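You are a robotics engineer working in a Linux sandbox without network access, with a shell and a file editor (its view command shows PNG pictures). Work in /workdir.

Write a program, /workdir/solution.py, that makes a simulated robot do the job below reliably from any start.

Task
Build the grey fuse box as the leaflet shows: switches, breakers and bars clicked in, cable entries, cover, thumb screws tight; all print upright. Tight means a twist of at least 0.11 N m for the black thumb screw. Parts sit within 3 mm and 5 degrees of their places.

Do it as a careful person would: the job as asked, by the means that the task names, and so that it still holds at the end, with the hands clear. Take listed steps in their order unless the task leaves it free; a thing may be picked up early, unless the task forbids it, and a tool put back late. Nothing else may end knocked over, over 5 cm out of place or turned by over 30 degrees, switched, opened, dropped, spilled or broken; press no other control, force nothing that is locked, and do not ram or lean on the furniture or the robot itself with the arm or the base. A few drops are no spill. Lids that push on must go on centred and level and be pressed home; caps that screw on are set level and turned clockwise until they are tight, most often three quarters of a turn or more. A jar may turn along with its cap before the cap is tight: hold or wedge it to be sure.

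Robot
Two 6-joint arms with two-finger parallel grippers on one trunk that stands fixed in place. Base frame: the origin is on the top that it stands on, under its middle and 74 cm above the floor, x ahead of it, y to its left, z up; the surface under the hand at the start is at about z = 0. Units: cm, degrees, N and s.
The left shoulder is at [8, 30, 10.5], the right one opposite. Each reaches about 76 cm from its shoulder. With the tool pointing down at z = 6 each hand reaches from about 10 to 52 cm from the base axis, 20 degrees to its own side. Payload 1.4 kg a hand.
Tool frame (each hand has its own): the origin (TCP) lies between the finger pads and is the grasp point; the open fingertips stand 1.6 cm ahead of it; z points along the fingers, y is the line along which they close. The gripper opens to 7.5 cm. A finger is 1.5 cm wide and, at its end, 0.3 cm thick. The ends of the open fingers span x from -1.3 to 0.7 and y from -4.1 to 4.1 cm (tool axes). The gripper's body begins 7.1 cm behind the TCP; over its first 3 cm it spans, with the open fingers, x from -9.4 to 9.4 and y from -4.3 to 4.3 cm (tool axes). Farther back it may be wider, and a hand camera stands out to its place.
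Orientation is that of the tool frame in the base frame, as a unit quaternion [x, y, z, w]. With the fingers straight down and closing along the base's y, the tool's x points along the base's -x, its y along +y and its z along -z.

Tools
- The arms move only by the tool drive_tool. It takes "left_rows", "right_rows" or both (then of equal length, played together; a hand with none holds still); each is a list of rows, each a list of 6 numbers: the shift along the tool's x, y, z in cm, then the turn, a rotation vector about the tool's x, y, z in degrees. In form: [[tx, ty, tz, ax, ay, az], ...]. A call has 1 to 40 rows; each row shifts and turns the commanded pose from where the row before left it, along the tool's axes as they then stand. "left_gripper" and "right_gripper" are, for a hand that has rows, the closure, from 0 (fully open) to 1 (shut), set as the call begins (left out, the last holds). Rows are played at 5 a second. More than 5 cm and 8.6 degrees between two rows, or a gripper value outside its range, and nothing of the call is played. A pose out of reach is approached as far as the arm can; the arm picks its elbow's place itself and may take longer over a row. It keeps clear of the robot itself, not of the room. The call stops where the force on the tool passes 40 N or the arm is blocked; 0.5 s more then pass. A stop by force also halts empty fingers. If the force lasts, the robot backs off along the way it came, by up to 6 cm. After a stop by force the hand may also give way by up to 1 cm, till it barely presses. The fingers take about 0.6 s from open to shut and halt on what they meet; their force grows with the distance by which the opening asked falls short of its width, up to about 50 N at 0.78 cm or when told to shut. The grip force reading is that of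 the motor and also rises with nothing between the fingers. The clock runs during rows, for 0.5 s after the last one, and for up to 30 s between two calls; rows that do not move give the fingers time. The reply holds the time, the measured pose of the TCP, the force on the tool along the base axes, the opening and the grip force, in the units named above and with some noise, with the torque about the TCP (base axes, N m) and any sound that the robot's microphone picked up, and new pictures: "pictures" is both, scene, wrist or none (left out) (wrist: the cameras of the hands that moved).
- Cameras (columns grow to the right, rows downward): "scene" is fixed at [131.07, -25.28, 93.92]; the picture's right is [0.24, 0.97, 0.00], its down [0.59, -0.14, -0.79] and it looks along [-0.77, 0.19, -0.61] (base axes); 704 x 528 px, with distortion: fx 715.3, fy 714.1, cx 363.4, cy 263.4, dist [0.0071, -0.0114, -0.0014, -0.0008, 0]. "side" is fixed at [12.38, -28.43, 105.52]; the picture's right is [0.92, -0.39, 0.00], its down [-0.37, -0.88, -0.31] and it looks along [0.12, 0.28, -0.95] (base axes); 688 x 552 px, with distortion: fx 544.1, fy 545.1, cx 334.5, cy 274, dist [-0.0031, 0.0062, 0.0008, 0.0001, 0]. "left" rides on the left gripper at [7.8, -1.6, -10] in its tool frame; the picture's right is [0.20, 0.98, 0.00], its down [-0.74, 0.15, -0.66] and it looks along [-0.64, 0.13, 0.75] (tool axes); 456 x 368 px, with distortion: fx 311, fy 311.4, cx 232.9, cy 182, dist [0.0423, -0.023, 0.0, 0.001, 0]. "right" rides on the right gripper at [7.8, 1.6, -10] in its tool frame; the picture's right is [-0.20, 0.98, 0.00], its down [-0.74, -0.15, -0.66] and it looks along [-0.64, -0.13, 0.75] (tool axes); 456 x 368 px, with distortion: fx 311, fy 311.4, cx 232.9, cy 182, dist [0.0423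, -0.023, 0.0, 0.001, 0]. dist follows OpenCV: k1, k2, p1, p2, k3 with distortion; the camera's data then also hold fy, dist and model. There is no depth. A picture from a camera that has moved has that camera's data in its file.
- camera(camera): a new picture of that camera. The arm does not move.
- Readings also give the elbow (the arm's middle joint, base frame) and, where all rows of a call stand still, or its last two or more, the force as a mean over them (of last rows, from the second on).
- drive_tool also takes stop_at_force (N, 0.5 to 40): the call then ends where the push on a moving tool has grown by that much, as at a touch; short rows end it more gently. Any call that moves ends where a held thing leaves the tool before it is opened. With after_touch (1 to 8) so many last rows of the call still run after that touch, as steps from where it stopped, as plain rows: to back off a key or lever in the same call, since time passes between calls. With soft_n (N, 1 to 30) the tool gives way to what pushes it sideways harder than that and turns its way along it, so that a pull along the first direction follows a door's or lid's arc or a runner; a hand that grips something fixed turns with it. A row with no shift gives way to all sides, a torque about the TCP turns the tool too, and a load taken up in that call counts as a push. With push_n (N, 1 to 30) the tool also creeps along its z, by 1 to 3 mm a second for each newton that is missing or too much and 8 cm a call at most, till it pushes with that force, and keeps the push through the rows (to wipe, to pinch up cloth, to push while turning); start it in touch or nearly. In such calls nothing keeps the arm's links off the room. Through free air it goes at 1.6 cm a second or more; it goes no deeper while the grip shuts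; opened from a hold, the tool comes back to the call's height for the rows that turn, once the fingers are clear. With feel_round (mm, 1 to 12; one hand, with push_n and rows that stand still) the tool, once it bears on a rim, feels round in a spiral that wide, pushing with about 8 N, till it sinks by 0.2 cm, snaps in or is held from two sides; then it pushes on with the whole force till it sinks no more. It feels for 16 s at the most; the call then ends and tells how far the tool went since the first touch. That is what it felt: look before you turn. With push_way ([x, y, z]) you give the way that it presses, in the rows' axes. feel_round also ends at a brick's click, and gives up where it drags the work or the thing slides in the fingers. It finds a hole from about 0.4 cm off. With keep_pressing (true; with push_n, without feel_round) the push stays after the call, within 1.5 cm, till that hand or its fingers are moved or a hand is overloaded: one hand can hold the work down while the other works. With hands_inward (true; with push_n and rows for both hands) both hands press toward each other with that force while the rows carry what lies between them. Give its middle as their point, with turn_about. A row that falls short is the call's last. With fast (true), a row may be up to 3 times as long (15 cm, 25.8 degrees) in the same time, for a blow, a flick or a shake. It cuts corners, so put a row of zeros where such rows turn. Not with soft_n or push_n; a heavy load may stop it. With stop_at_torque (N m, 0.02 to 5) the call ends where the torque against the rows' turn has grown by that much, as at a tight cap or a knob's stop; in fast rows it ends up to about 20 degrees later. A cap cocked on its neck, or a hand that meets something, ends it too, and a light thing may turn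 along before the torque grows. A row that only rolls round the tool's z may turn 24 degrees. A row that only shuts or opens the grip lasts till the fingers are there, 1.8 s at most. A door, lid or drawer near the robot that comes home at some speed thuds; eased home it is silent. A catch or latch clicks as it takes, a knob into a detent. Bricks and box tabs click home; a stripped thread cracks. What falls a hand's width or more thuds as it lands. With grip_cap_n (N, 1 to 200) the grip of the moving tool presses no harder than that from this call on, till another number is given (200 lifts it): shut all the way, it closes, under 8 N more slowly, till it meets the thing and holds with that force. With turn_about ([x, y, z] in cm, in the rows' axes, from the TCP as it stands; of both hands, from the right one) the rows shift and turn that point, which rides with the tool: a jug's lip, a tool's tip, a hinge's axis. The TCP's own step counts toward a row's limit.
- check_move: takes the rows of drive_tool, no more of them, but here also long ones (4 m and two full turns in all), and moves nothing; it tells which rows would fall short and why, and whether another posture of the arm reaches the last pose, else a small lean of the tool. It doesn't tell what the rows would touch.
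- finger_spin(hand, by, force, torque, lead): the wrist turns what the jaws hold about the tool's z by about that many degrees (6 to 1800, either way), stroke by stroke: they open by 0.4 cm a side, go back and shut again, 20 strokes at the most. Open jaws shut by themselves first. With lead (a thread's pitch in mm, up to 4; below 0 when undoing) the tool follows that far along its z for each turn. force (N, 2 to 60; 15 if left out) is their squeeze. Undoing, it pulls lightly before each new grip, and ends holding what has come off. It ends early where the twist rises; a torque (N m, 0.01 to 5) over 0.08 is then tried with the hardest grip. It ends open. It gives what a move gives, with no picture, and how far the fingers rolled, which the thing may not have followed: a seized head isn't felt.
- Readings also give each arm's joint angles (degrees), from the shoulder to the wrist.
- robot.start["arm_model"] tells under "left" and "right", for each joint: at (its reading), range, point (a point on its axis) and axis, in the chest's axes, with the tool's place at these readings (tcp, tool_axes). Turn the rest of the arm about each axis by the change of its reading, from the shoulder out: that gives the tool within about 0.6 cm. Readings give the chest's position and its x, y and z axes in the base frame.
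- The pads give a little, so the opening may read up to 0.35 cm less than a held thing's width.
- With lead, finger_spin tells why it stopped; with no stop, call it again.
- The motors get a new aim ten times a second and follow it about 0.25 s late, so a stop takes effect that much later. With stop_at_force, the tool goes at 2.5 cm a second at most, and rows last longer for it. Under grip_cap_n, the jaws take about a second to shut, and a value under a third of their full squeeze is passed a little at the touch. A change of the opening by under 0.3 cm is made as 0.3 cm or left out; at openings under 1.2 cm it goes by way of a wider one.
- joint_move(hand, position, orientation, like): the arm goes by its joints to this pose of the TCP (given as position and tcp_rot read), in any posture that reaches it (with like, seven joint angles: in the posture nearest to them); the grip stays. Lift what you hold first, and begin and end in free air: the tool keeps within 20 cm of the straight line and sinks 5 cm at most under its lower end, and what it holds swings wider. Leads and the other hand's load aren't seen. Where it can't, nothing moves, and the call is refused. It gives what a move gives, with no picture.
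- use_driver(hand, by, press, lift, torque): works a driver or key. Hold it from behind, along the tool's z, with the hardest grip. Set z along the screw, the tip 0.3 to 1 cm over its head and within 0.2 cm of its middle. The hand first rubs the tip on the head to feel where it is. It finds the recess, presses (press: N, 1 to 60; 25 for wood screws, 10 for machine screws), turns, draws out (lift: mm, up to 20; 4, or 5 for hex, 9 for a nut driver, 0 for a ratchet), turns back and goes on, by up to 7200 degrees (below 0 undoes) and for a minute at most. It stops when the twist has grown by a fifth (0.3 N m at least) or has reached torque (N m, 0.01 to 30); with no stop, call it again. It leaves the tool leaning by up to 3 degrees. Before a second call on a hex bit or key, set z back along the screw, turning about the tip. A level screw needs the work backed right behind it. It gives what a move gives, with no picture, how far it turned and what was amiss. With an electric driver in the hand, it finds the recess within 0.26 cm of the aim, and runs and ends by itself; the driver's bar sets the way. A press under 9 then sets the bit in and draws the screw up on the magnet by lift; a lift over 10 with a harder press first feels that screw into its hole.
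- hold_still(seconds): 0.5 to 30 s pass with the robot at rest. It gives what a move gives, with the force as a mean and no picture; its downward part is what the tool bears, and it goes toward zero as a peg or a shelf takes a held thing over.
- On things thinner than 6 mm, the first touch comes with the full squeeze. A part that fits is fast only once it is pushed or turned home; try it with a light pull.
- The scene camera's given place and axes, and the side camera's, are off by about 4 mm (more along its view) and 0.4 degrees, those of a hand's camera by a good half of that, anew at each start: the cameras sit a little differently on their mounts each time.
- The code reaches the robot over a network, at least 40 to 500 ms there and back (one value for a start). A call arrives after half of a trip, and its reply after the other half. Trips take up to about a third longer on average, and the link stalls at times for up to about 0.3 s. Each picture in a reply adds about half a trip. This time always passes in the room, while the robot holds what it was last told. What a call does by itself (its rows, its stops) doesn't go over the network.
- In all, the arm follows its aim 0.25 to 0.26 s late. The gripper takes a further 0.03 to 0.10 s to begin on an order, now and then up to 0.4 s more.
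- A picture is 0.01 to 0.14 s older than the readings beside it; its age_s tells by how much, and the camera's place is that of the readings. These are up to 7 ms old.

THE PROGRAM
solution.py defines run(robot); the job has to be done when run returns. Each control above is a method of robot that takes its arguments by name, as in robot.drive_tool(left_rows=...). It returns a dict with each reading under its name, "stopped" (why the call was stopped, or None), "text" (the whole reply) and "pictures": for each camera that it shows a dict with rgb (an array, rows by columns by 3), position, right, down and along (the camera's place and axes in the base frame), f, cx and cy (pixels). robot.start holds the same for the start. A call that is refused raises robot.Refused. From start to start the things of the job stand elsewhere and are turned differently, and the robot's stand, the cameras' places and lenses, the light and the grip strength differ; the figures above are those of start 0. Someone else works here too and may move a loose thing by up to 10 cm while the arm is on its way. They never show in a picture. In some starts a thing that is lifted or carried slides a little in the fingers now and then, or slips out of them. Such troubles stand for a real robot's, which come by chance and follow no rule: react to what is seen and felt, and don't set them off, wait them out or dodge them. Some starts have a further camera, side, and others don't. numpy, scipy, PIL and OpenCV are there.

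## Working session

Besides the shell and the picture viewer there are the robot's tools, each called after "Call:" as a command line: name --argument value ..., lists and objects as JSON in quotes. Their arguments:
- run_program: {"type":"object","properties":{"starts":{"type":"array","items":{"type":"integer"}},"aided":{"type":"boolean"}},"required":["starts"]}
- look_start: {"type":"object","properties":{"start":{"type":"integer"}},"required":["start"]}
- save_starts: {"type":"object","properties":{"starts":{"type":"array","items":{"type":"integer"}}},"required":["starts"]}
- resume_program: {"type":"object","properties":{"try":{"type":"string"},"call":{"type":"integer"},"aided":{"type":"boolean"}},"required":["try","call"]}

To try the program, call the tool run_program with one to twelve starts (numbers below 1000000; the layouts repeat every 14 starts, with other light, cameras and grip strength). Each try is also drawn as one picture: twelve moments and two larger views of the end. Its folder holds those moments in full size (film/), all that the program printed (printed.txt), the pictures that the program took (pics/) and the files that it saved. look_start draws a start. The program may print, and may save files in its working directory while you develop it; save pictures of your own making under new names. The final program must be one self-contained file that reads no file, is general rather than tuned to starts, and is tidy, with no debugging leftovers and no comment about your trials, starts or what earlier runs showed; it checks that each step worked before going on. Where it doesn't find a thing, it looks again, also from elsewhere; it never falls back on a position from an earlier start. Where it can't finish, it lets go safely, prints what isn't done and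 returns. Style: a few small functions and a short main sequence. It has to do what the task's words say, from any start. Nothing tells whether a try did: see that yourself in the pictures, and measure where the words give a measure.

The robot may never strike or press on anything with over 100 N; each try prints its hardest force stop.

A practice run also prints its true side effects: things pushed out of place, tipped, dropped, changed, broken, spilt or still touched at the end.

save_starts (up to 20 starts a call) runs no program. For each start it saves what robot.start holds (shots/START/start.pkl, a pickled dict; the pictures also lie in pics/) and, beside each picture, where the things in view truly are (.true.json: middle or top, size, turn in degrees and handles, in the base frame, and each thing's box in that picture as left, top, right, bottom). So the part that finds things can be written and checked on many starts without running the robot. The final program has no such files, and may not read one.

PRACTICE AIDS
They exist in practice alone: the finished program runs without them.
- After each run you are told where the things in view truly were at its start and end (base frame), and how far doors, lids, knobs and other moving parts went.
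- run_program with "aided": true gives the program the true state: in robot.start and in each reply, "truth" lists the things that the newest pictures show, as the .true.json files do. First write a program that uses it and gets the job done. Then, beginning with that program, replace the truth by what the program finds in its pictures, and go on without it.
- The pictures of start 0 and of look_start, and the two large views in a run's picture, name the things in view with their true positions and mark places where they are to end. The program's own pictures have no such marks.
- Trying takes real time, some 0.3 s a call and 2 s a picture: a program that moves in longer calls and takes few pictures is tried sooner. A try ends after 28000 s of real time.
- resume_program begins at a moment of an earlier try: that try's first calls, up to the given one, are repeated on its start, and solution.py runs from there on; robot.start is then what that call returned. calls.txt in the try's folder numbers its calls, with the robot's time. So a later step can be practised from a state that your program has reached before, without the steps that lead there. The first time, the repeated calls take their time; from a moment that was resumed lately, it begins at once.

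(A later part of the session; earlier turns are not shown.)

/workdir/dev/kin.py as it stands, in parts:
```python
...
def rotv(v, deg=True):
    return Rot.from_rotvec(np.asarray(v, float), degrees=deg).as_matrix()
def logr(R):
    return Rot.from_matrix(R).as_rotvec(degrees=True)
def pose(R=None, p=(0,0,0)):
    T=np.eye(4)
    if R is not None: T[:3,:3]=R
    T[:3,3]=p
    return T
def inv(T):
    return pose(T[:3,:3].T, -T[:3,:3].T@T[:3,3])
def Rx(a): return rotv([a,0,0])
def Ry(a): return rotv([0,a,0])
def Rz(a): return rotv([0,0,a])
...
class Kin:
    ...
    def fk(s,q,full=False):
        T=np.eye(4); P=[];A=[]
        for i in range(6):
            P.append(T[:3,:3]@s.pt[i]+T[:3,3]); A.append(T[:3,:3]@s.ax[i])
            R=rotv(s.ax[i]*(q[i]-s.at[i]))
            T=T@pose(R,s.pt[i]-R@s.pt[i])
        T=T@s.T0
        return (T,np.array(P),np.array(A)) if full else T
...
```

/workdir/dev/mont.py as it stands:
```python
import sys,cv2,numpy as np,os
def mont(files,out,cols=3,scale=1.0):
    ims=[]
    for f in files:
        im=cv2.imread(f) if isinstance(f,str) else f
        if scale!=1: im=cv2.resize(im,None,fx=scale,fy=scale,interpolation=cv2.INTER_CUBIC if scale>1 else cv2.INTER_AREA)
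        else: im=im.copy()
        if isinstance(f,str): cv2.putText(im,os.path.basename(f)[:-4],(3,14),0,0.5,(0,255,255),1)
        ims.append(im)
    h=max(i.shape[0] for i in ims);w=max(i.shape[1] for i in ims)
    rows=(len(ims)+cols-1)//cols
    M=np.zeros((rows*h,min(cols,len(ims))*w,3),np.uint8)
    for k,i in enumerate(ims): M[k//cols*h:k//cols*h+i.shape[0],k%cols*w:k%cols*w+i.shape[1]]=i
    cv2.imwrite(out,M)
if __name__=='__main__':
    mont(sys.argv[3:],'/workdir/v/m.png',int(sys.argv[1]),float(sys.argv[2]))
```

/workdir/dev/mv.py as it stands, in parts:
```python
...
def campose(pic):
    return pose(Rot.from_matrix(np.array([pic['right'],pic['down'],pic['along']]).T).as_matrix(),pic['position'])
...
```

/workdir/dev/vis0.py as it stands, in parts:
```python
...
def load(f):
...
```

View /workdir/v/m.png

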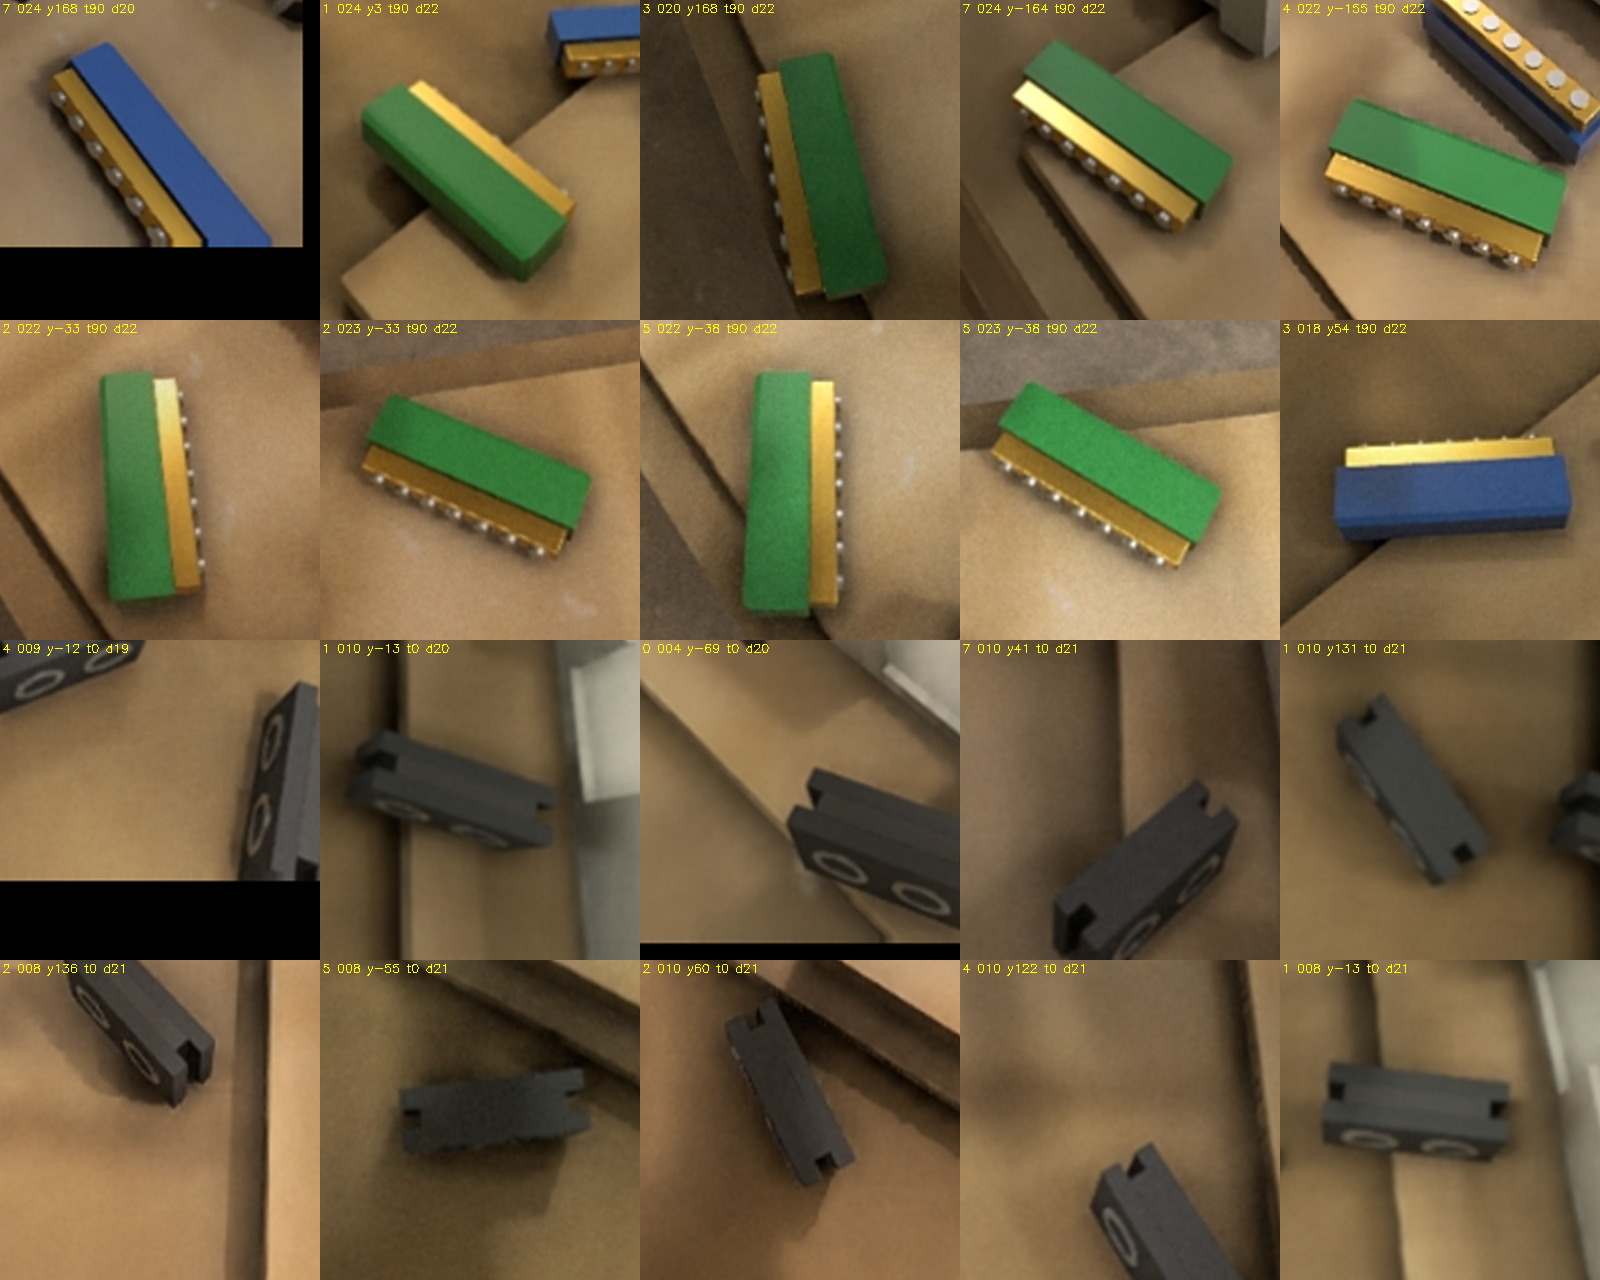

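View /workdir/v/m2.png

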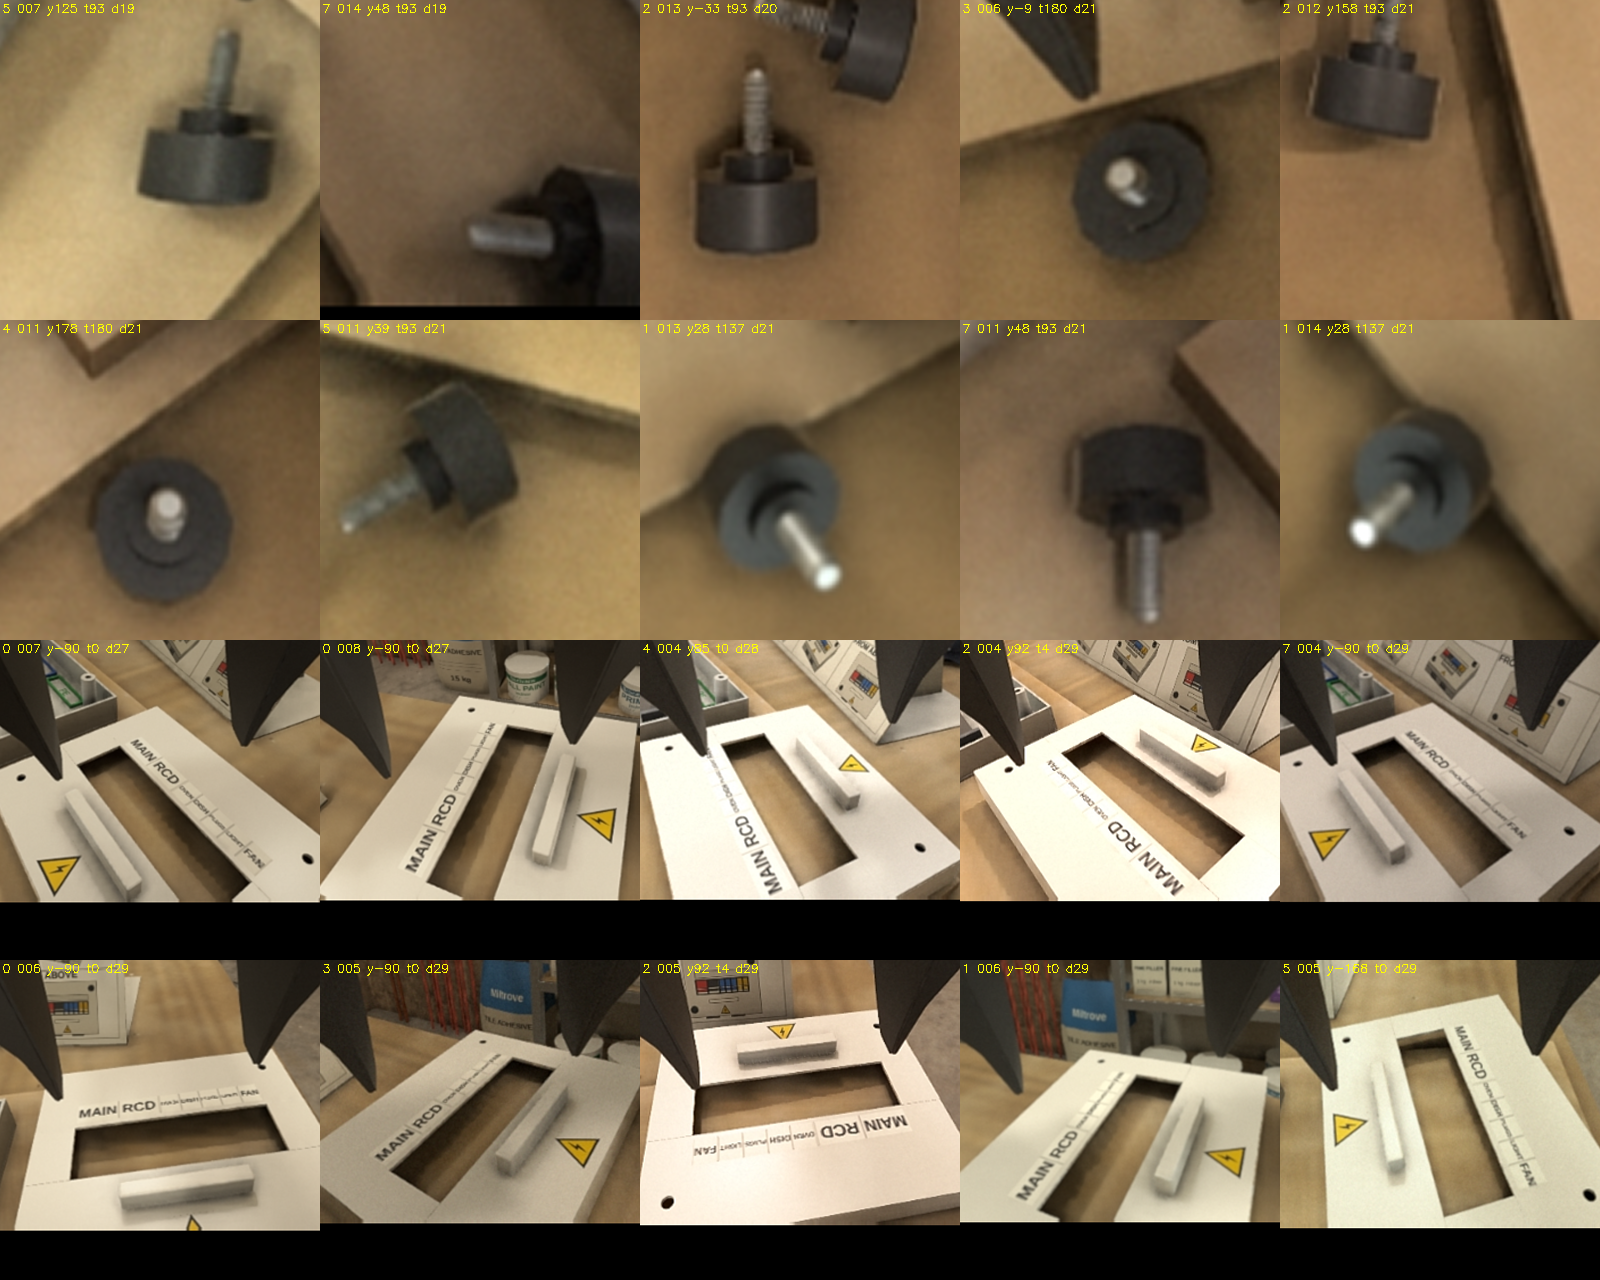

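```bash
cd /workdir/dev; export OMP_NUM_THREADS=1; cat > t.py <<'E'
import pickle,numpy as np
np.set_printoptions(precision=3,suppress=True,linewidth=200)
for s in (0,3):
    r=pickle.load(open(f'../shots/{s}/start.pkl','rb'))
    print(r['chest position'],r['chest axes'])
    for side in ('left','right')[:2-(s>0)]:
        for k,v in r['arm_model'][side].items(): print(side,k,v)
E
python t.py
cat > cal.py <<'E'
import pickle,numpy as np,collections
from kin import *
from scipy.optimize import least_squares
np.set_printoptions(precision=2,suppress=True,linewidth=200)
obs=pickle.load(open('boxobs.pkl','rb'))
G=collections.defaultdict(list)
for f,side,q,camT,tcp,W,T,sc in obs:
    if sc>.5: G[f.split('/')[2],side].append((q,camT,tcp,W,T))
for (run,side),L in G.items():
    r=pickle.load(open(f'../runs/{run}/s000.pkl','rb')); K=Kin(r['arm_model'][side])
    def res(x,prior=True):
        o=[]
        for q,camT,tcp,W,T in L:
            true=K.fk(q+x[:6])@inv(K.fk(q))@camT@pose(rotv(x[9:12]),x[6:9])
            E=inv(W)@true@T
            o.append(np.r_[E[:3,3]/.2,logr(E[:3,:3])/.5])
        return np.r_[np.ravel(o),x[:6]/3,x[6:9]/.25,x[9:12]/.25] if prior else np.array(o)*([.2]*3+[.5]*3)
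    x=least_squares(res,np.zeros(12),loss='soft_l1').x
    e=res(x,False)
    print(run,side,len(L),x[:6],'rms',np.sqrt((e**2).mean(0)),'raw',np.sqrt((res(x*0,False)**2).mean(0)),'fkerr',np.abs([(K.fk(q)-tcp)[:3,3] for q,_,tcp,_,_ in L]).max())
E
python cal.py
```

```text
[-0.0, -0.0, 10.5] [[1.0, 0.0, 0.0], [0.0, 1.0, 0.0], [0.0, 0.0, 1.0]]
left at [0.41, 25.17, 0.0, 78.37, 77.07, 89.73, 0.41]
left range [[-148.0, 173.0], [-88.0, 118.0], [0.0, 0.0], [2.0, 175.0], [-88.0, 88.0], [2.0, 178.0], [-118.0, 118.0]]
left point [[6.0, 30.0, -4.09], [8.0, 29.98, 0.0], [8.0, 29.98, 0.0], [19.23, 29.9, 23.9], [44.45, 29.72, 24.0], [48.32, 29.7, 16.56], [44.33, 29.71, 13.07]]
left axis [[0.0, 0.0, -1.0], [0.0072, 1.0, 0.0], [0.0, 0.0, 0.0], [0.0072, 1.0, 0.0], [0.0072, 1.0, 0.0], [0.9999, -0.0072, -0.0106], [0.0106, 0.0046, 0.9999]]
left slides [False, False, False, False, False, False, False]
left tcp [39.79, 29.65, 0.02]
left tool_axes [[-0.9999, 0.0, 0.0106], [-0.0001, 1.0, -0.0046], [-0.0106, -0.0046, -0.9999]]
right at [0.4, 26.26, 0.0, 71.8, 83.01, 89.83, 0.34]
right range [[-148.0, 173.0], [-88.0, 118.0], [0.0, 0.0], [2.0, 175.0], [-88.0, 88.0], [2.0, 178.0], [-118.0, 118.0]]
right point [[6.0, -30.0, -4.09], [8.0, -29.98, 0.0], [8.0, -29.98, 0.0], [19.68, -29.9, 23.68], [44.78, -29.73, 26.18], [48.59, -29.71, 18.71], [44.58, -29.72, 15.25]]
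right axis [[0.0, 0.0, 1.0], [-0.0069, 1.0, 0.0], [0.0, 0.0, 0.0], [-0.0069, 1.0, 0.0], [-0.0069, 1.0, 0.0], [-0.9998, -0.0069, 0.0187], [-0.0187, 0.0028, -0.9998]]
right slides [False, False, False, False, False, False, False]
right tcp [39.93, -29.69, 2.24]
right tool_axes [[-0.9998, -0.001, 0.0187], [-0.001, 1.0, 0.0028], [-0.0187, 0.0028, -0.9998]]
[-0.02, 0.01, 10.49] [[1.0, 0.0, 0.0], [0.0, 1.0, 0.0], [0.0, 0.0, 1.0]]
left at [0.39, 25.17, 0.0, 75.67, 80.08, 89.81, 0.38]
left range [[-148.0, 173.0], [-88.0, 118.0], [0.0, 0.0], [2.0, 175.0], [-88.0, 88.0], [2.0, 178.0], [-118.0, 118.0]]
left point [[6.0, 30.0, -4.09], [8.0, 29.98, 0.0], [8.0, 29.98, 0.0], [19.23, 29.91, 23.9], [44.42, 29.74, 25.18], [48.25, 29.71, 17.72], [44.24, 29.73, 14.25]]
left axis [[0.0, 0.0, -1.0], [0.0068, 1.0, 0.0], [0.0, 0.0, 0.0], [0.0068, 1.0, 0.0], [0.0068, 1.0, 0.0], [0.9998, -0.0068, -0.0162], [0.0162, 0.0032, 0.9999]]
left slides [False, False, False, False, False, False, False]
left tcp [39.63, 29.69, 1.22]
left tool_axes [[-0.9999, 0.0002, 0.0162], [0.0001, 1.0, -0.0032], [-0.0162, -0.0032, -0.9999]]
004_start0 right 6 [ 2.43 -1.88  1.84 -4.5   0.53  4.15] rms [0.27 0.13 0.46 0.73 0.3  0.27] raw [2.53 1.01 0.71 3.74 3.12 1.89] fkerr 0.05440099836652301
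004_start0 left 1 [-1.41  1.91 -1.8   4.14  0.65 -2.37] rms [0.02 0.07 0.06 0.39 0.23 0.1 ] raw [2.32 0.47 0.69 2.86 3.54 0.97] fkerr 0.05315227298465075
005_start1 right 6 [ 0.74  0.88 -1.15  1.39  2.94  1.62] rms [0.2  0.17 0.05 0.2  0.13 0.17] raw [0.53 0.8  0.61 1.82 2.57 0.97] fkerr 0.04369170699476177
005_start1 left 5 [-0.61  0.29  0.02 -0.02 -1.77  0.29] rms [0.03 0.06 0.17 0.6  0.46 0.14] raw [0.51 0.45 0.54 1.08 1.63 0.72] fkerr 0.05071103042138958
005_start2 right 4 [-1.72  1.81 -1.46  4.29 -0.35 -1.16] rms [0.2  0.2  0.08 0.23 0.17 0.19] raw [2.3  0.75 0.76 3.34 3.34 0.44] fkerr 0.06157939854644923
005_start2 left 5 [-0.35  0.33 -0.85  1.61 -0.27  2.37] rms [0.09 0.11 0.12 0.55 0.18 0.16] raw [0.53 0.45 0.34 1.17 0.38 2.66] fkerr 0.04274459818512
005_start3 right 3 [ 1.37 -0.14  1.02 -1.62  0.94  1.15] rms [0.06 0.07 0.08 0.13 0.13 0.05] raw [0.94 0.14 0.29 1.22 0.31 0.05] fkerr 0.022828469070365287
005_start3 left 5 [ 1.37 -0.86  1.07 -1.62  1.77  2.15] rms [0.14 0.05 0.13 0.22 0.14 0.23] raw [0.4  0.68 0.14 2.54 0.51 1.02] fkerr 0.03738717680978709
005_start4 right 4 [ 3.65 -3.7   3.61 -6.51  2.92  3.12] rms [0.82 0.29 0.22 0.45 0.14 0.26] raw [2.84 0.72 1.35 6.37 3.67 0.28] fkerr 0.05407579859604028
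005_start4 left 5 [ 1.13 -0.2   0.96 -2.06  0.82 -0.22] rms [0.1  0.09 0.19 0.25 0.24 0.25] raw [1.05 0.37 0.34 1.88 0.21 1.2 ] fkerr 0.042201581298580315
005_start5 right 4 [-1.13  1.83 -1.32  2.76 -1.08 -3.64] rms [0.39 0.11 0.08 0.2  0.29 0.12] raw [1.14 0.96 0.88 2.04 2.25 2.6 ] fkerr 0.055718979356086606
005_start5 left 5 [-0.16  0.02  0.51 -0.65 -0.94  0.32] rms [0.07 0.08 0.13 0.38 0.31 0.13] raw [0.34 0.29 0.33 0.29 0.94 0.41] fkerr 0.0426571585499218
005_start7 right 5 [ 2.37 -1.96  2.01 -4.36  2.23  4.04] rms [0.43 0.1  0.29 0.51 0.21 0.2 ] raw [1.78 1.02 0.69 4.28 2.52 2.11] fkerr 0.04701476637102253
005_start7 left 4 [-0.82  1.49 -1.47  3.36  1.83  2.5 ] rms [0.05 0.27 0.04 0.16 0.11 0.2 ] raw [2.34 0.56 0.65 1.45 3.55 3.4 ] fkerr 0.038757802324771884
```

```bash
cd /workdir/dev; export OMP_NUM_THREADS=1; cat > t.py <<'E'
import pickle,numpy as np,glob
from kin import *
from scipy.optimize import least_squares
np.set_printoptions(precision=3,suppress=True,linewidth=200)
D=[]
for f in glob.glob('../runs/005_start[12]/s*.pkl'):
    r=pickle.load(open(f,'rb'))
    for side in('left','right'):
        if side+'_position' in r: D.append((side,np.array(r[side+'_joint angles'])[[0,1,3,4,5,6]],pose(Rot.from_quat(r[side+'_tcp_rot']).as_matrix(),r[side+'_position'])))
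def fk(q,s,p):
    a1=q[1];a2=q[1]+q[2]-p[0];a3=q[1]+q[2]+q[3]
    v=lambda a:np.array([np.sin(np.radians(a)),0,np.cos(np.radians(a))])
    return pose(Rz(-s*q[0]),[6,30*s,10.5])@pose(Ry(a3),[2,0,0]+p[1]*v(a1)+p[2]*v(a2)+p[3]*v(a3))@pose(Rx(-s*(q[4]-90))@Rz(-s*q[5]))@pose(None,[p[4],0,p[5]])
def res(p): return np.array([np.r_[(E:=inv(T)@fk(q,1 if s=='left' else -1,p))[:3,3],logr(E[:3,:3])*.3] for s,q,T in D])
x=least_squares(lambda p:res(p).ravel(),[13.77,26.4,25.2,7.4,4.4,16.6]).x
print(x,res(x).std(0))
r=pickle.load(open('../shots/0/start.pkl','rb'))
from mv import campose
for s in (0,3,7):
  r=pickle.load(open(f'../shots/{s}/start.pkl','rb'))
  for side in('left','right'):
    print((inv(pose(Rot.from_quat(r[side+'_tcp_rot']).as_matrix(),r[side+'_position']))@campose(r['pictures'][side]))[:3].ravel(),{k:v for k,v in r['pictures'][side].items() if k in('f','fy','cx','cy','dist')},r['pictures'][side]['rgb'].shape)
E
python t.py; python -c "
from mont import mont
import glob
mont([f for s in (3,9,10,13,2,8) for f in glob.glob(f'../shots/{s}/pics/*side.png')+glob.glob(f'../shots/{s}/pics/*scene.png')],'../v/m.png',4,.6)"
```

```text
[13.825 26.413 25.223  7.461  4.393 16.604] [0.02  0.018 0.02  0.015 0.02  0.013]
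[  0.2   -0.74  -0.64   7.89   0.98   0.15   0.13  -1.57  -0.    -0.66   0.75 -10.2 ] {'f': 311.0, 'cx': 232.9, 'cy': 182.0, 'fy': 311.4, 'dist': array([ 0.04, -0.02,  0.  ,  0.  ,  0.  ])} (368, 456, 3)
[ -0.2   -0.74  -0.64   7.83   0.98  -0.15  -0.13   1.53   0.    -0.66   0.75 -10.03] {'f': 311.0, 'cx': 232.9, 'cy': 182.0, 'fy': 311.4, 'dist': array([ 0.04, -0.02,  0.  ,  0.  ,  0.  ])} (368, 456, 3)
[  0.2   -0.74  -0.64   7.88   0.98   0.15   0.13  -1.56   0.    -0.66   0.75 -10.17] {'f': 311.0, 'cx': 232.9, 'cy': 182.0, 'fy': 311.4, 'dist': array([ 0.04, -0.02,  0.  ,  0.  ,  0.  ])} (368, 456, 3)
[ -0.2   -0.74  -0.64   7.81   0.98  -0.15  -0.14   1.49   0.    -0.66   0.75 -10.05] {'f': 311.0, 'cx': 232.9, 'cy': 182.0, 'fy': 311.4, 'dist': array([ 0.04, -0.02,  0.  ,  0.  ,  0.  ])} (368, 456, 3)
[  0.2   -0.74  -0.64   7.88   0.98   0.15   0.14  -1.55  -0.    -0.66   0.75 -10.17] {'f': 311.0, 'cx': 232.9, 'cy': 182.0, 'fy': 311.4, 'dist': array([ 0.04, -0.02,  0.  ,  0.  ,  0.  ])} (368, 456, 3)
[ -0.2   -0.74  -0.64   7.79   0.98  -0.15  -0.13   1.55   0.    -0.66   0.75 -10.02] {'f': 311.0, 'cx': 232.9, 'cy': 182.0, 'fy': 311.4, 'dist': array([ 0.04, -0.02,  0.  ,  0.  ,  0.  ])} (368, 456, 3)
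```

View /workdir/v/m.png

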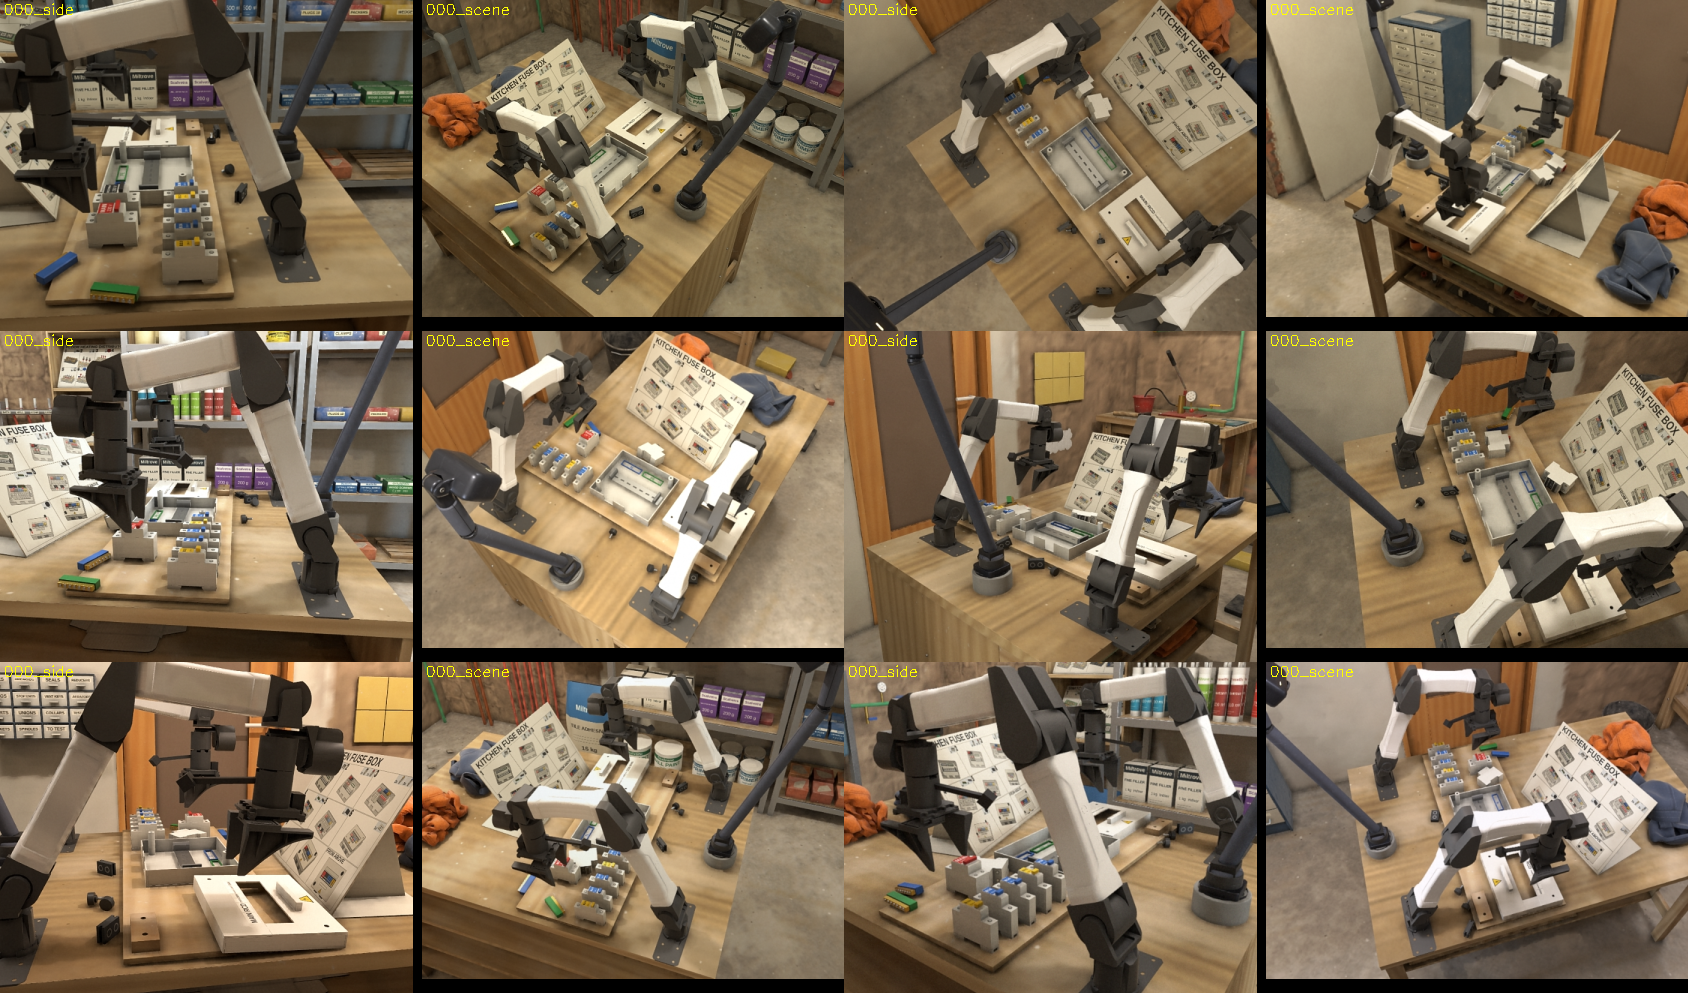

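```bash
mkdir -p /workdir/src; cd /workdir/src; cat > a_geo.py <<'E'
"""Builds the kitchen fuse box with two arms and their hand cameras.

Units are cm, degrees and N; poses are 4x4 matrices. Every part is a small solid model that is
fitted to the edges in the hand pictures. Sightings of the box calibrate the arms as they work.
"""
import functools
import itertools
from types import SimpleNamespace

import cv2
import numpy as np
from scipy.optimize import least_squares
from scipy.spatial import ConvexHull
from scipy.spatial.transform import Rotation

# ---------------------------------------------------------------- poses and arm geometry

X, Y, Z = np.eye(3)
SHOULDER = {"left": np.array([6, 30, 10.5]), "right": np.array([6, -30, 10.5])}
UPPER_ARM, FOREARM, WRIST, ELBOW_BEND = 26.41, 25.22, 7.46, 13.82
WRIST_TO_TCP = np.array([4.39, 0, 16.6])
JOINT_MIN = np.array([-148, -88, 2, -88, -88, -118])
JOINT_MAX = np.array([148, 118, 175, 88, 88, 118])
OPENING = 7.5


def turn(axis, angle=1):
    """Rotation matrices for one angle or an array of angles about an axis."""
    vector = np.multiply.outer(angle, np.asarray(axis, float))
    return Rotation.from_rotvec(vector.reshape(-1, 3), degrees=True).as_matrix().reshape(vector.shape + (3,))


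def angles(rotation):
    return Rotation.from_matrix(rotation).as_rotvec(degrees=True)


def pose(rotation=np.eye(3), place=(0, 0, 0)):
    out = np.zeros(np.broadcast_shapes(np.shape(rotation)[:-2], np.shape(place)[:-1]) + (4, 4))
    out[..., :3, :3], out[..., :3, 3], out[..., 3, 3] = rotation, place, 1
    return out


def shift(x=0, y=0, z=0):
    return pose(place=(x, y, z))


inv = np.linalg.inv
norm = functools.partial(np.linalg.norm, axis=-1)


def carry(frame, points):
    """Points given in a frame (or in each of many frames), seen from outside it."""
    moved = np.atleast_2d(points) @ np.swapaxes(frame[..., :3, :3], -1, -2) + frame[..., None, :3, 3]
    return moved if np.ndim(points) > 1 else moved[..., 0, :]


def twist(frame):
    return np.concatenate([frame[..., :3, 3], angles(frame[..., :3, :3])], -1)


def unit(angle):
    """Direction in the arm's plane, so many degrees outward from straight up."""
    angle = np.radians(angle)
    return np.stack([np.sin(angle), 0 * angle, np.cos(angle)], -1)


def links(side, q):
    """Elbow point, wrist frame and tool frame for joint angles q."""
    base = pose(turn(Z, q[..., 0]), SHOULDER[side])
    pitch = q[..., 1:4].sum(-1)
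    elbow = 2 * X + UPPER_ARM * unit(q[..., 1])
    centre = elbow + FOREARM * unit(q[..., 1] + q[..., 2] - ELBOW_BEND) + WRIST * unit(pitch)
    wrist = base @ pose(turn(Y, pitch), centre)
    tool = wrist @ pose(turn(X, q[..., 4]) @ turn(Z, q[..., 5])) @ pose(place=WRIST_TO_TCP)
    return (base @ pose(place=elbow))[..., :3, 3], wrist, tool


def forward(side, q):
    return links(side, q)[2]


def joints(side, tool):
    """Joint angles for tool poses; a pose out of reach gets an elbow angle outside its range."""
    axes = tool[..., :3, :3]
    x, y, z = np.moveaxis(tool[..., :3, 3] - axes @ WRIST_TO_TCP - SHOULDER[side], -1, 0)
    heading = np.arctan2(y, x)
    cos, sin = np.cos(heading)[..., None], np.sin(heading)[..., None]
    out, across = cos * axes[..., 0, :] + sin * axes[..., 1, :], cos * axes[..., 1, :] - sin * axes[..., 0, :]
    pitch = np.arctan2(out[..., 2], axes[..., 2, 2]) % (2 * np.pi)
    reach, rise = np.hypot(x, y) - 2 - WRIST * np.sin(pitch), z - WRIST * np.cos(pitch)
    bend = np.arccos(np.clip((reach ** 2 + rise ** 2 - UPPER_ARM ** 2 - FOREARM ** 2) / (2 * UPPER_ARM * FOREARM), -1, 1))
    lean = np.arctan2(reach, rise) - np.arctan2(FOREARM * np.sin(bend), UPPER_ARM + FOREARM * np.cos(bend))
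    elbow = np.where(bend > 0.1, bend + np.radians(ELBOW_BEND), -1)
    return np.degrees(np.stack([heading, lean, elbow, pitch - lean - elbow, -np.arcsin(across[..., 2].clip(-1, 1)),
                                np.arctan2(across[..., 0], across[..., 1])], -1))


def slack(q):
    """Degrees left to the nearest joint limit."""
    return np.minimum(q - JOINT_MIN, JOINT_MAX - q).min(-1)


E
cat > b_shape.py <<'E'
# ---------------------------------------------------------------- solid models

def block(x0, x1, y0, y1, z0, z1):
    return np.array(list(itertools.product((x0, x1), (y0, y1), (z0, z1))), float)


def slab(half_x, half_y, z0, z1, x=0, y=0):
    return block(x - half_x, x + half_x, y - half_y, y + half_y, z0, z1)


def drum(radius, z0, z1, x=0, y=0, sides=12):
    ring = carry(pose(turn(Z, np.arange(sides) * 360 / sides)), radius * X * 2 / (1 + np.cos(np.pi / sides)))
    return np.r_[ring + (x, y, z0), ring + (x, y, z1)]


def prism(axis, start, end, profile):
    return np.array([np.insert(corner, axis, at) for at in (start, end) for corner in np.array(profile, float)])


class Shape:
    """Convex solids with a colour each: their face planes, and points along their edges."""

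    def __init__(self, solids, spacing=0.3):
        self.solids = solids
        planes, self.first, colours, self.edges = [], [], [], []
        for number, (corners, colour) in enumerate(solids):
            hull = ConvexHull(corners)
            same = np.abs(hull.equations[:, None] - hull.equations).max(2) < 1e-5
            kept, face = np.unique(same.argmax(1), return_inverse=True)
            face += len(planes)
            self.first.append(len(planes))
            planes += list(hull.equations[kept])
            colours += [colour] * len(kept)
            for (one, corner), other in np.ndenumerate(hull.neighbors):
                if face[one] < face[other]:
                    a, b = np.delete(hull.simplices[one], corner)
                    count = max(1, round(norm(corners[a] - corners[b]) / spacing))
                    self.edges += [(number, a, b, (k + 0.5) / count, face[one], face[other]) for k in range(count)]
        self.planes, self.colours = np.array(planes), np.array(colours, float)
        self.faces = np.array([edge[4:] for edge in self.edges])
        self.points, self.tangents = self.edge_points(solids)
        self.corners = np.concatenate([corners for corners, _ in solids])
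        self.centre = (self.corners.min(0) + self.corners.max(0)) / 2
        self.radius = norm(self.corners - self.centre).max()

    def edge_points(self, solids):
        a, b = (np.array([solids[edge[0]][0][edge[end]] for edge in self.edges]) for end in (1, 2))
        return a + (b - a) * [[edge[3]] for edge in self.edges], (b - a) / norm(b - a)[:, None]

    def distance(self, points):
        """How far points lie outside the shape (a lower bound; negative inside)."""
        heights = points @ self.planes[:, :3].T + self.planes[:, 3]
        return np.maximum.reduceat(heights, self.first, axis=-1).min(-1)


def cast(items, origins, rays):
    """First hits of rays on (shape, pose) items: distance, normal, colour and item number."""
    depth, owner = np.full(len(rays), np.inf), np.full(len(rays), -1)
    normal, colour = np.zeros((2, len(rays), 3))
    for number, (shape, place) in enumerate(items):
        near = np.flatnonzero(norm(np.cross(carry(place, shape.centre) - origins, rays)) < shape.radius * norm(rays))
        if not len(near):
            continue
        normals = (place[:3, :3] @ shape.planes[:, :3].T).astype(np.float32)
        start = origins if origins.ndim == 1 else origins[near]
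        slope = rays[near].astype(np.float32) @ normals + np.float32(1e-9)
        cross = ((place[:3, 3] - start) @ normals - shape.planes[:, 3]).astype(np.float32) / slope
        enter = np.where(slope < 0, cross, -np.inf)
        inside = np.maximum.reduceat(enter, shape.first, axis=1)
        outside = np.minimum.reduceat(np.where(slope > 0, cross, np.inf), shape.first, axis=1)
        hit = np.where((inside <= outside) & (inside > 0), inside, np.inf).min(1)
        closer = hit < depth[near]
        face, near = (enter[closer] == hit[closer, None]).argmax(1), near[closer]
        depth[near], normal[near], colour[near], owner[near] = hit[closer], normals.T[face], shape.colours[face], number
    return depth, normal, colour, owner


E
cat > c_view.py <<'E'
# ---------------------------------------------------------------- fitting models to pictures

WOOD = (175, 140, 95)
OPPONENT = np.array([[0.33, 0.34, 0.33], [1, 0, -1], [-0.7, 1.4, -0.7]], np.float32)


def tones(rgb):
    """Brightness, red against blue and green against both, on a log scale."""
    return np.log(np.asarray(rgb, np.float32) + 25) @ OPPONENT.T


class View:
    """An undistorted picture and the pose of its camera."""

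    def __init__(self, picture, camera):
        self.focal, self.middle = np.array([picture["f"], picture["fy"]]), np.array([picture["cx"], picture["cy"]])
        lens = np.r_[np.c_[np.diag(self.focal), self.middle], [Z]]
        self.rgb = cv2.undistort(np.ascontiguousarray(picture["rgb"]), lens, np.array(picture["dist"], float))
        self.soft = cv2.GaussianBlur(self.rgb.astype(np.float32), (0, 0), 0.5)
        self.size = np.array(self.rgb.shape[1::-1])
        self.camera = camera

    def pixels(self, points):
        local = carry(inv(self.camera), points)
        return local[..., :2] / np.maximum(local[..., 2:], 0.1) * self.focal + self.middle

    def rays(self, pixels):
        flat = (pixels - self.middle) / self.focal
        return np.concatenate([flat, np.ones_like(flat[..., :1])], -1) @ self.camera[:3, :3].T

    def inside(self, pixels, border=4):
        return ((pixels > border) & (pixels < self.size - 1 - border)).all(-1)

    def render(self, items, pixels):
        return cast(items, self.camera[:3, 3], self.rays(pixels))

    def outline(self, item, others):
        """The edge points of an item that should show, with their normals and steps in tone."""
        shape, place = item
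        eye = self.camera[:3, 3]
        points = carry(place, shape.points)
        at = self.pixels(points)
        facing = shape.planes @ np.r_[carry(inv(place), eye), 1] > 0
        index = np.flatnonzero(facing[shape.faces].any(1) & self.inside(at))
        points, at = points[index], at[index]
        away = (points - eye) @ self.camera[:3, 2]
        along = self.pixels(points + 0.01 * shape.tangents[index] @ place[:3, :3].T) - at
        across = along[:, ::-1] * (-1, 1) / (norm(along)[:, None] + 1e-9)
        sides = self.render([item] + others, np.r_[at - 0.3 * across, at + 0.3 * across])
        depth, normal, colour, owner = (value.reshape(2, len(at), *value.shape[1:]) for value in sides)
        lit = colour * np.interp(normal[..., 2:], (-1, 0, 1), (0.45, 0.55, 1))
        tone = tones(np.where(owner[..., None] < 0, WOOD, lit))
        behind = np.clip(depth - away, -9, 9)
        shown = (np.abs(behind) < 0.25).any(0) & (behind > -0.4).all(0) & (norm(along) * away > 0.002 * self.focal[0])
        real = (np.abs(tone[1] - tone[0]).max(1) > 0.12) | ((normal[0] * normal[1]).sum(1) < 0.8) | (behind.max(0) > 0.5)
        keep = shown & real
        return index[keep], at[keep], across[keep], (tone[1] - tone[0])[keep]

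    def find_edges(self, at, across, step, reach):
        """Offset to the likeliest picture edge across each model edge, and the trust in it."""
        offsets = np.arange(-reach - 1, reach + 1.01, 0.5)
        line = at[:, None] + offsets[:, None] * across[:, None]
        rgb = sum(cv2.remap(self.soft, (line + k * (across[:, None, ::-1] * (1, -1))).astype(np.float32), None,
                            cv2.INTER_LINEAR, borderMode=cv2.BORDER_REPLICATE) for k in (-1.2, 0, 1.2)) / 3
        slope = (rgb[:, 4:] - rgb[:, :-4]) / (rgb.mean(1, keepdims=True) + 25) @ OPPONENT.T
        signed = (np.abs(step) > (0.3, 0.25, 0.25))[:, None]
        strength = np.where(signed, slope * np.sign(step)[:, None], 0.6 * np.abs(slope)).sum(2)
        before, here, after, offsets = strength[:, :-2], strength[:, 1:-1], strength[:, 2:], offsets[3:-3]
        merit = ((here >= before) & (here > after) & (here > 0)) * here / (np.abs(here) + 0.15) * np.exp(-0.5 * (offsets / reach) ** 2)
        best = np.arange(len(at)), merit.argmax(1)
        fine = (before[best] - after[best]) / np.minimum(before[best] - 2 * here[best] + after[best], -1e-6)
        return offsets[best[1]] + 0.25 * fine.clip(-1, 1), (merit[best] > 0) * np.clip((here[best] - 0.04) / 0.2, 0, 1)

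    def leverage(self, points, across, pivot):
        """Pixels that edge points move across their edges per cm of shift and per degree of turn."""
        local = carry(inv(self.camera), points)
        pull = np.c_[across, -(across * local[:, :2]).sum(1) / local[:, 2]] * self.focal[0] / local[:, 2:]
        pull = pull @ self.camera[:3, :3].T
        return np.c_[pull, np.radians(np.cross(points - pivot, pull))]

    def fit(self, item, others, spread, reaches=(8, 5, 3, 2), axes=np.eye(3), prior=None):
        """Best pose of an item near a prior pose, and the share of its edges that the picture confirms.

        spread holds the prior's three shifts and three turns along the given axes."""
        shape, place = item
        prior = place if prior is None else prior
        scale = np.kron(np.eye(2), axes.T) / np.array(spread)[:, None]
        stiffness = 4 * scale.T @ scale
        for reach in reaches:
            index, at, across, step = self.outline((shape, place), others)
            if len(index) < 12:
                return place, 0.0
            offset, trust = self.find_edges(at, across, step, reach)
            for _ in range(3):
                points, pivot = carry(place, shape.points[index]), carry(place, shape.centre)
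                miss = offset + ((at - self.pixels(points)) * across).sum(1)
                rows = self.leverage(points, across, pivot)
                weighted = rows.T * (trust / (1 + (miss / (0.25 * reach)) ** 2) ** 2)
                back = np.r_[carry(prior, shape.centre) - pivot, angles(prior[:3, :3] @ place[:3, :3].T)]
                move = np.linalg.solve(weighted @ rows + stiffness, weighted @ miss + stiffness @ back)
                place = pose(turn(move[3:]), pivot + move[:3]) @ pose(place=-pivot) @ place
        return place, float(np.mean(trust * (np.abs(miss) < 1)))

    @functools.cached_property
    def slopes(self):
        tone = cv2.GaussianBlur(tones(self.soft), (0, 0), 1.8)
        return np.stack([cv2.Sobel(tone, -1, 1, 0), cv2.Sobel(tone, -1, 0, 1)], 2) * 0.55

    def slide(self, item, others, span):
        """Shifts an item across the picture to where its edges agree best; gives the agreement and the pose."""
        shape, place = item
        _, at, across, step = self.outline(item, others)
        if len(at) < 12:
            return 0.0, place
        some = slice(None, None, 1 + len(at) // 150)
        moves = np.array(list(itertools.product(range(-span, span + 1, 2), repeat=2)))
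        spots = np.clip(np.round(at[some]).astype(int)[:, None] + moves, 0, self.size - 1)
        frames = np.stack([across[some], across[some, ::-1] * (1, -1)], 1).astype(np.float32)
        slope = frames[:, None] @ self.slopes[spots[..., 1], spots[..., 0]]
        signed = (np.abs(step[some]) > (0.3, 0.25, 0.25))[:, None]
        strength = np.where(signed, slope[:, :, 0] * np.sign(step[some])[:, None], 0.6 * np.abs(slope[:, :, 0]))
        strength = np.maximum((strength - 0.7 * np.abs(slope[:, :, 1])).sum(2), 0)
        agreement = (strength / (strength + 0.15)).mean(0)
        centre, eye = carry(place, shape.centre), self.camera[:3, 3]
        ray = self.rays(self.pixels(centre) + moves[agreement.argmax()])
        moved = eye + ray * ((centre - eye) @ self.camera[:3, 2])
        return float(agreement.max()), pose(place=moved - centre) @ place


E
cat > /workdir/dev/build.sh <<'E'
#!/bin/bash
cd /workdir/src; cat [a-z]_*.py > /workdir/dev/core.py
E
chmod +x /workdir/dev/build.sh; /workdir/dev/build.sh; cd /workdir/dev; cat > t.py <<'E'
from core import *
rng=np.random.default_rng(0)
q=rng.uniform([-100,-30,40,-80,-80,-110],[100,90,150,80,80,110],(2000,6))
T=forward('left',q); q2=joints('left',T); e=np.abs(q2-q).max(1); print((e<1e-6).mean(), q[e>1e-6][:3],q2[e>1e-6][:3])
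import time;t=time.time();joints('left',np.tile(T,(100,1,1)));print(time.time()-t)
E
OMP_NUM_THREADS=1 python t.py
```

```text
0.9745 [[ 27.39233746   2.37440565  44.50708763 -77.35557832  50.12323827
   90.806227  ]
 [ 14.13695717 -18.73858159  83.05184689 -68.20143786  -3.81328589
  -15.72128621]
 [ 90.02700242 -26.33615141  47.27212844 -75.54945501  26.55114212
  -61.54880795]] [[ 27.39233746   2.37440565  44.50708763 282.64442168  50.12323827
   90.806227  ]
 [ 14.13695717 -18.73858159  83.05184689 291.79856214  -3.81328589
  -15.72128621]
 [-89.97299758 -12.84980366  51.18766798  16.27561365 -26.55114212
  118.45119205]]
0.07965660095214844
```

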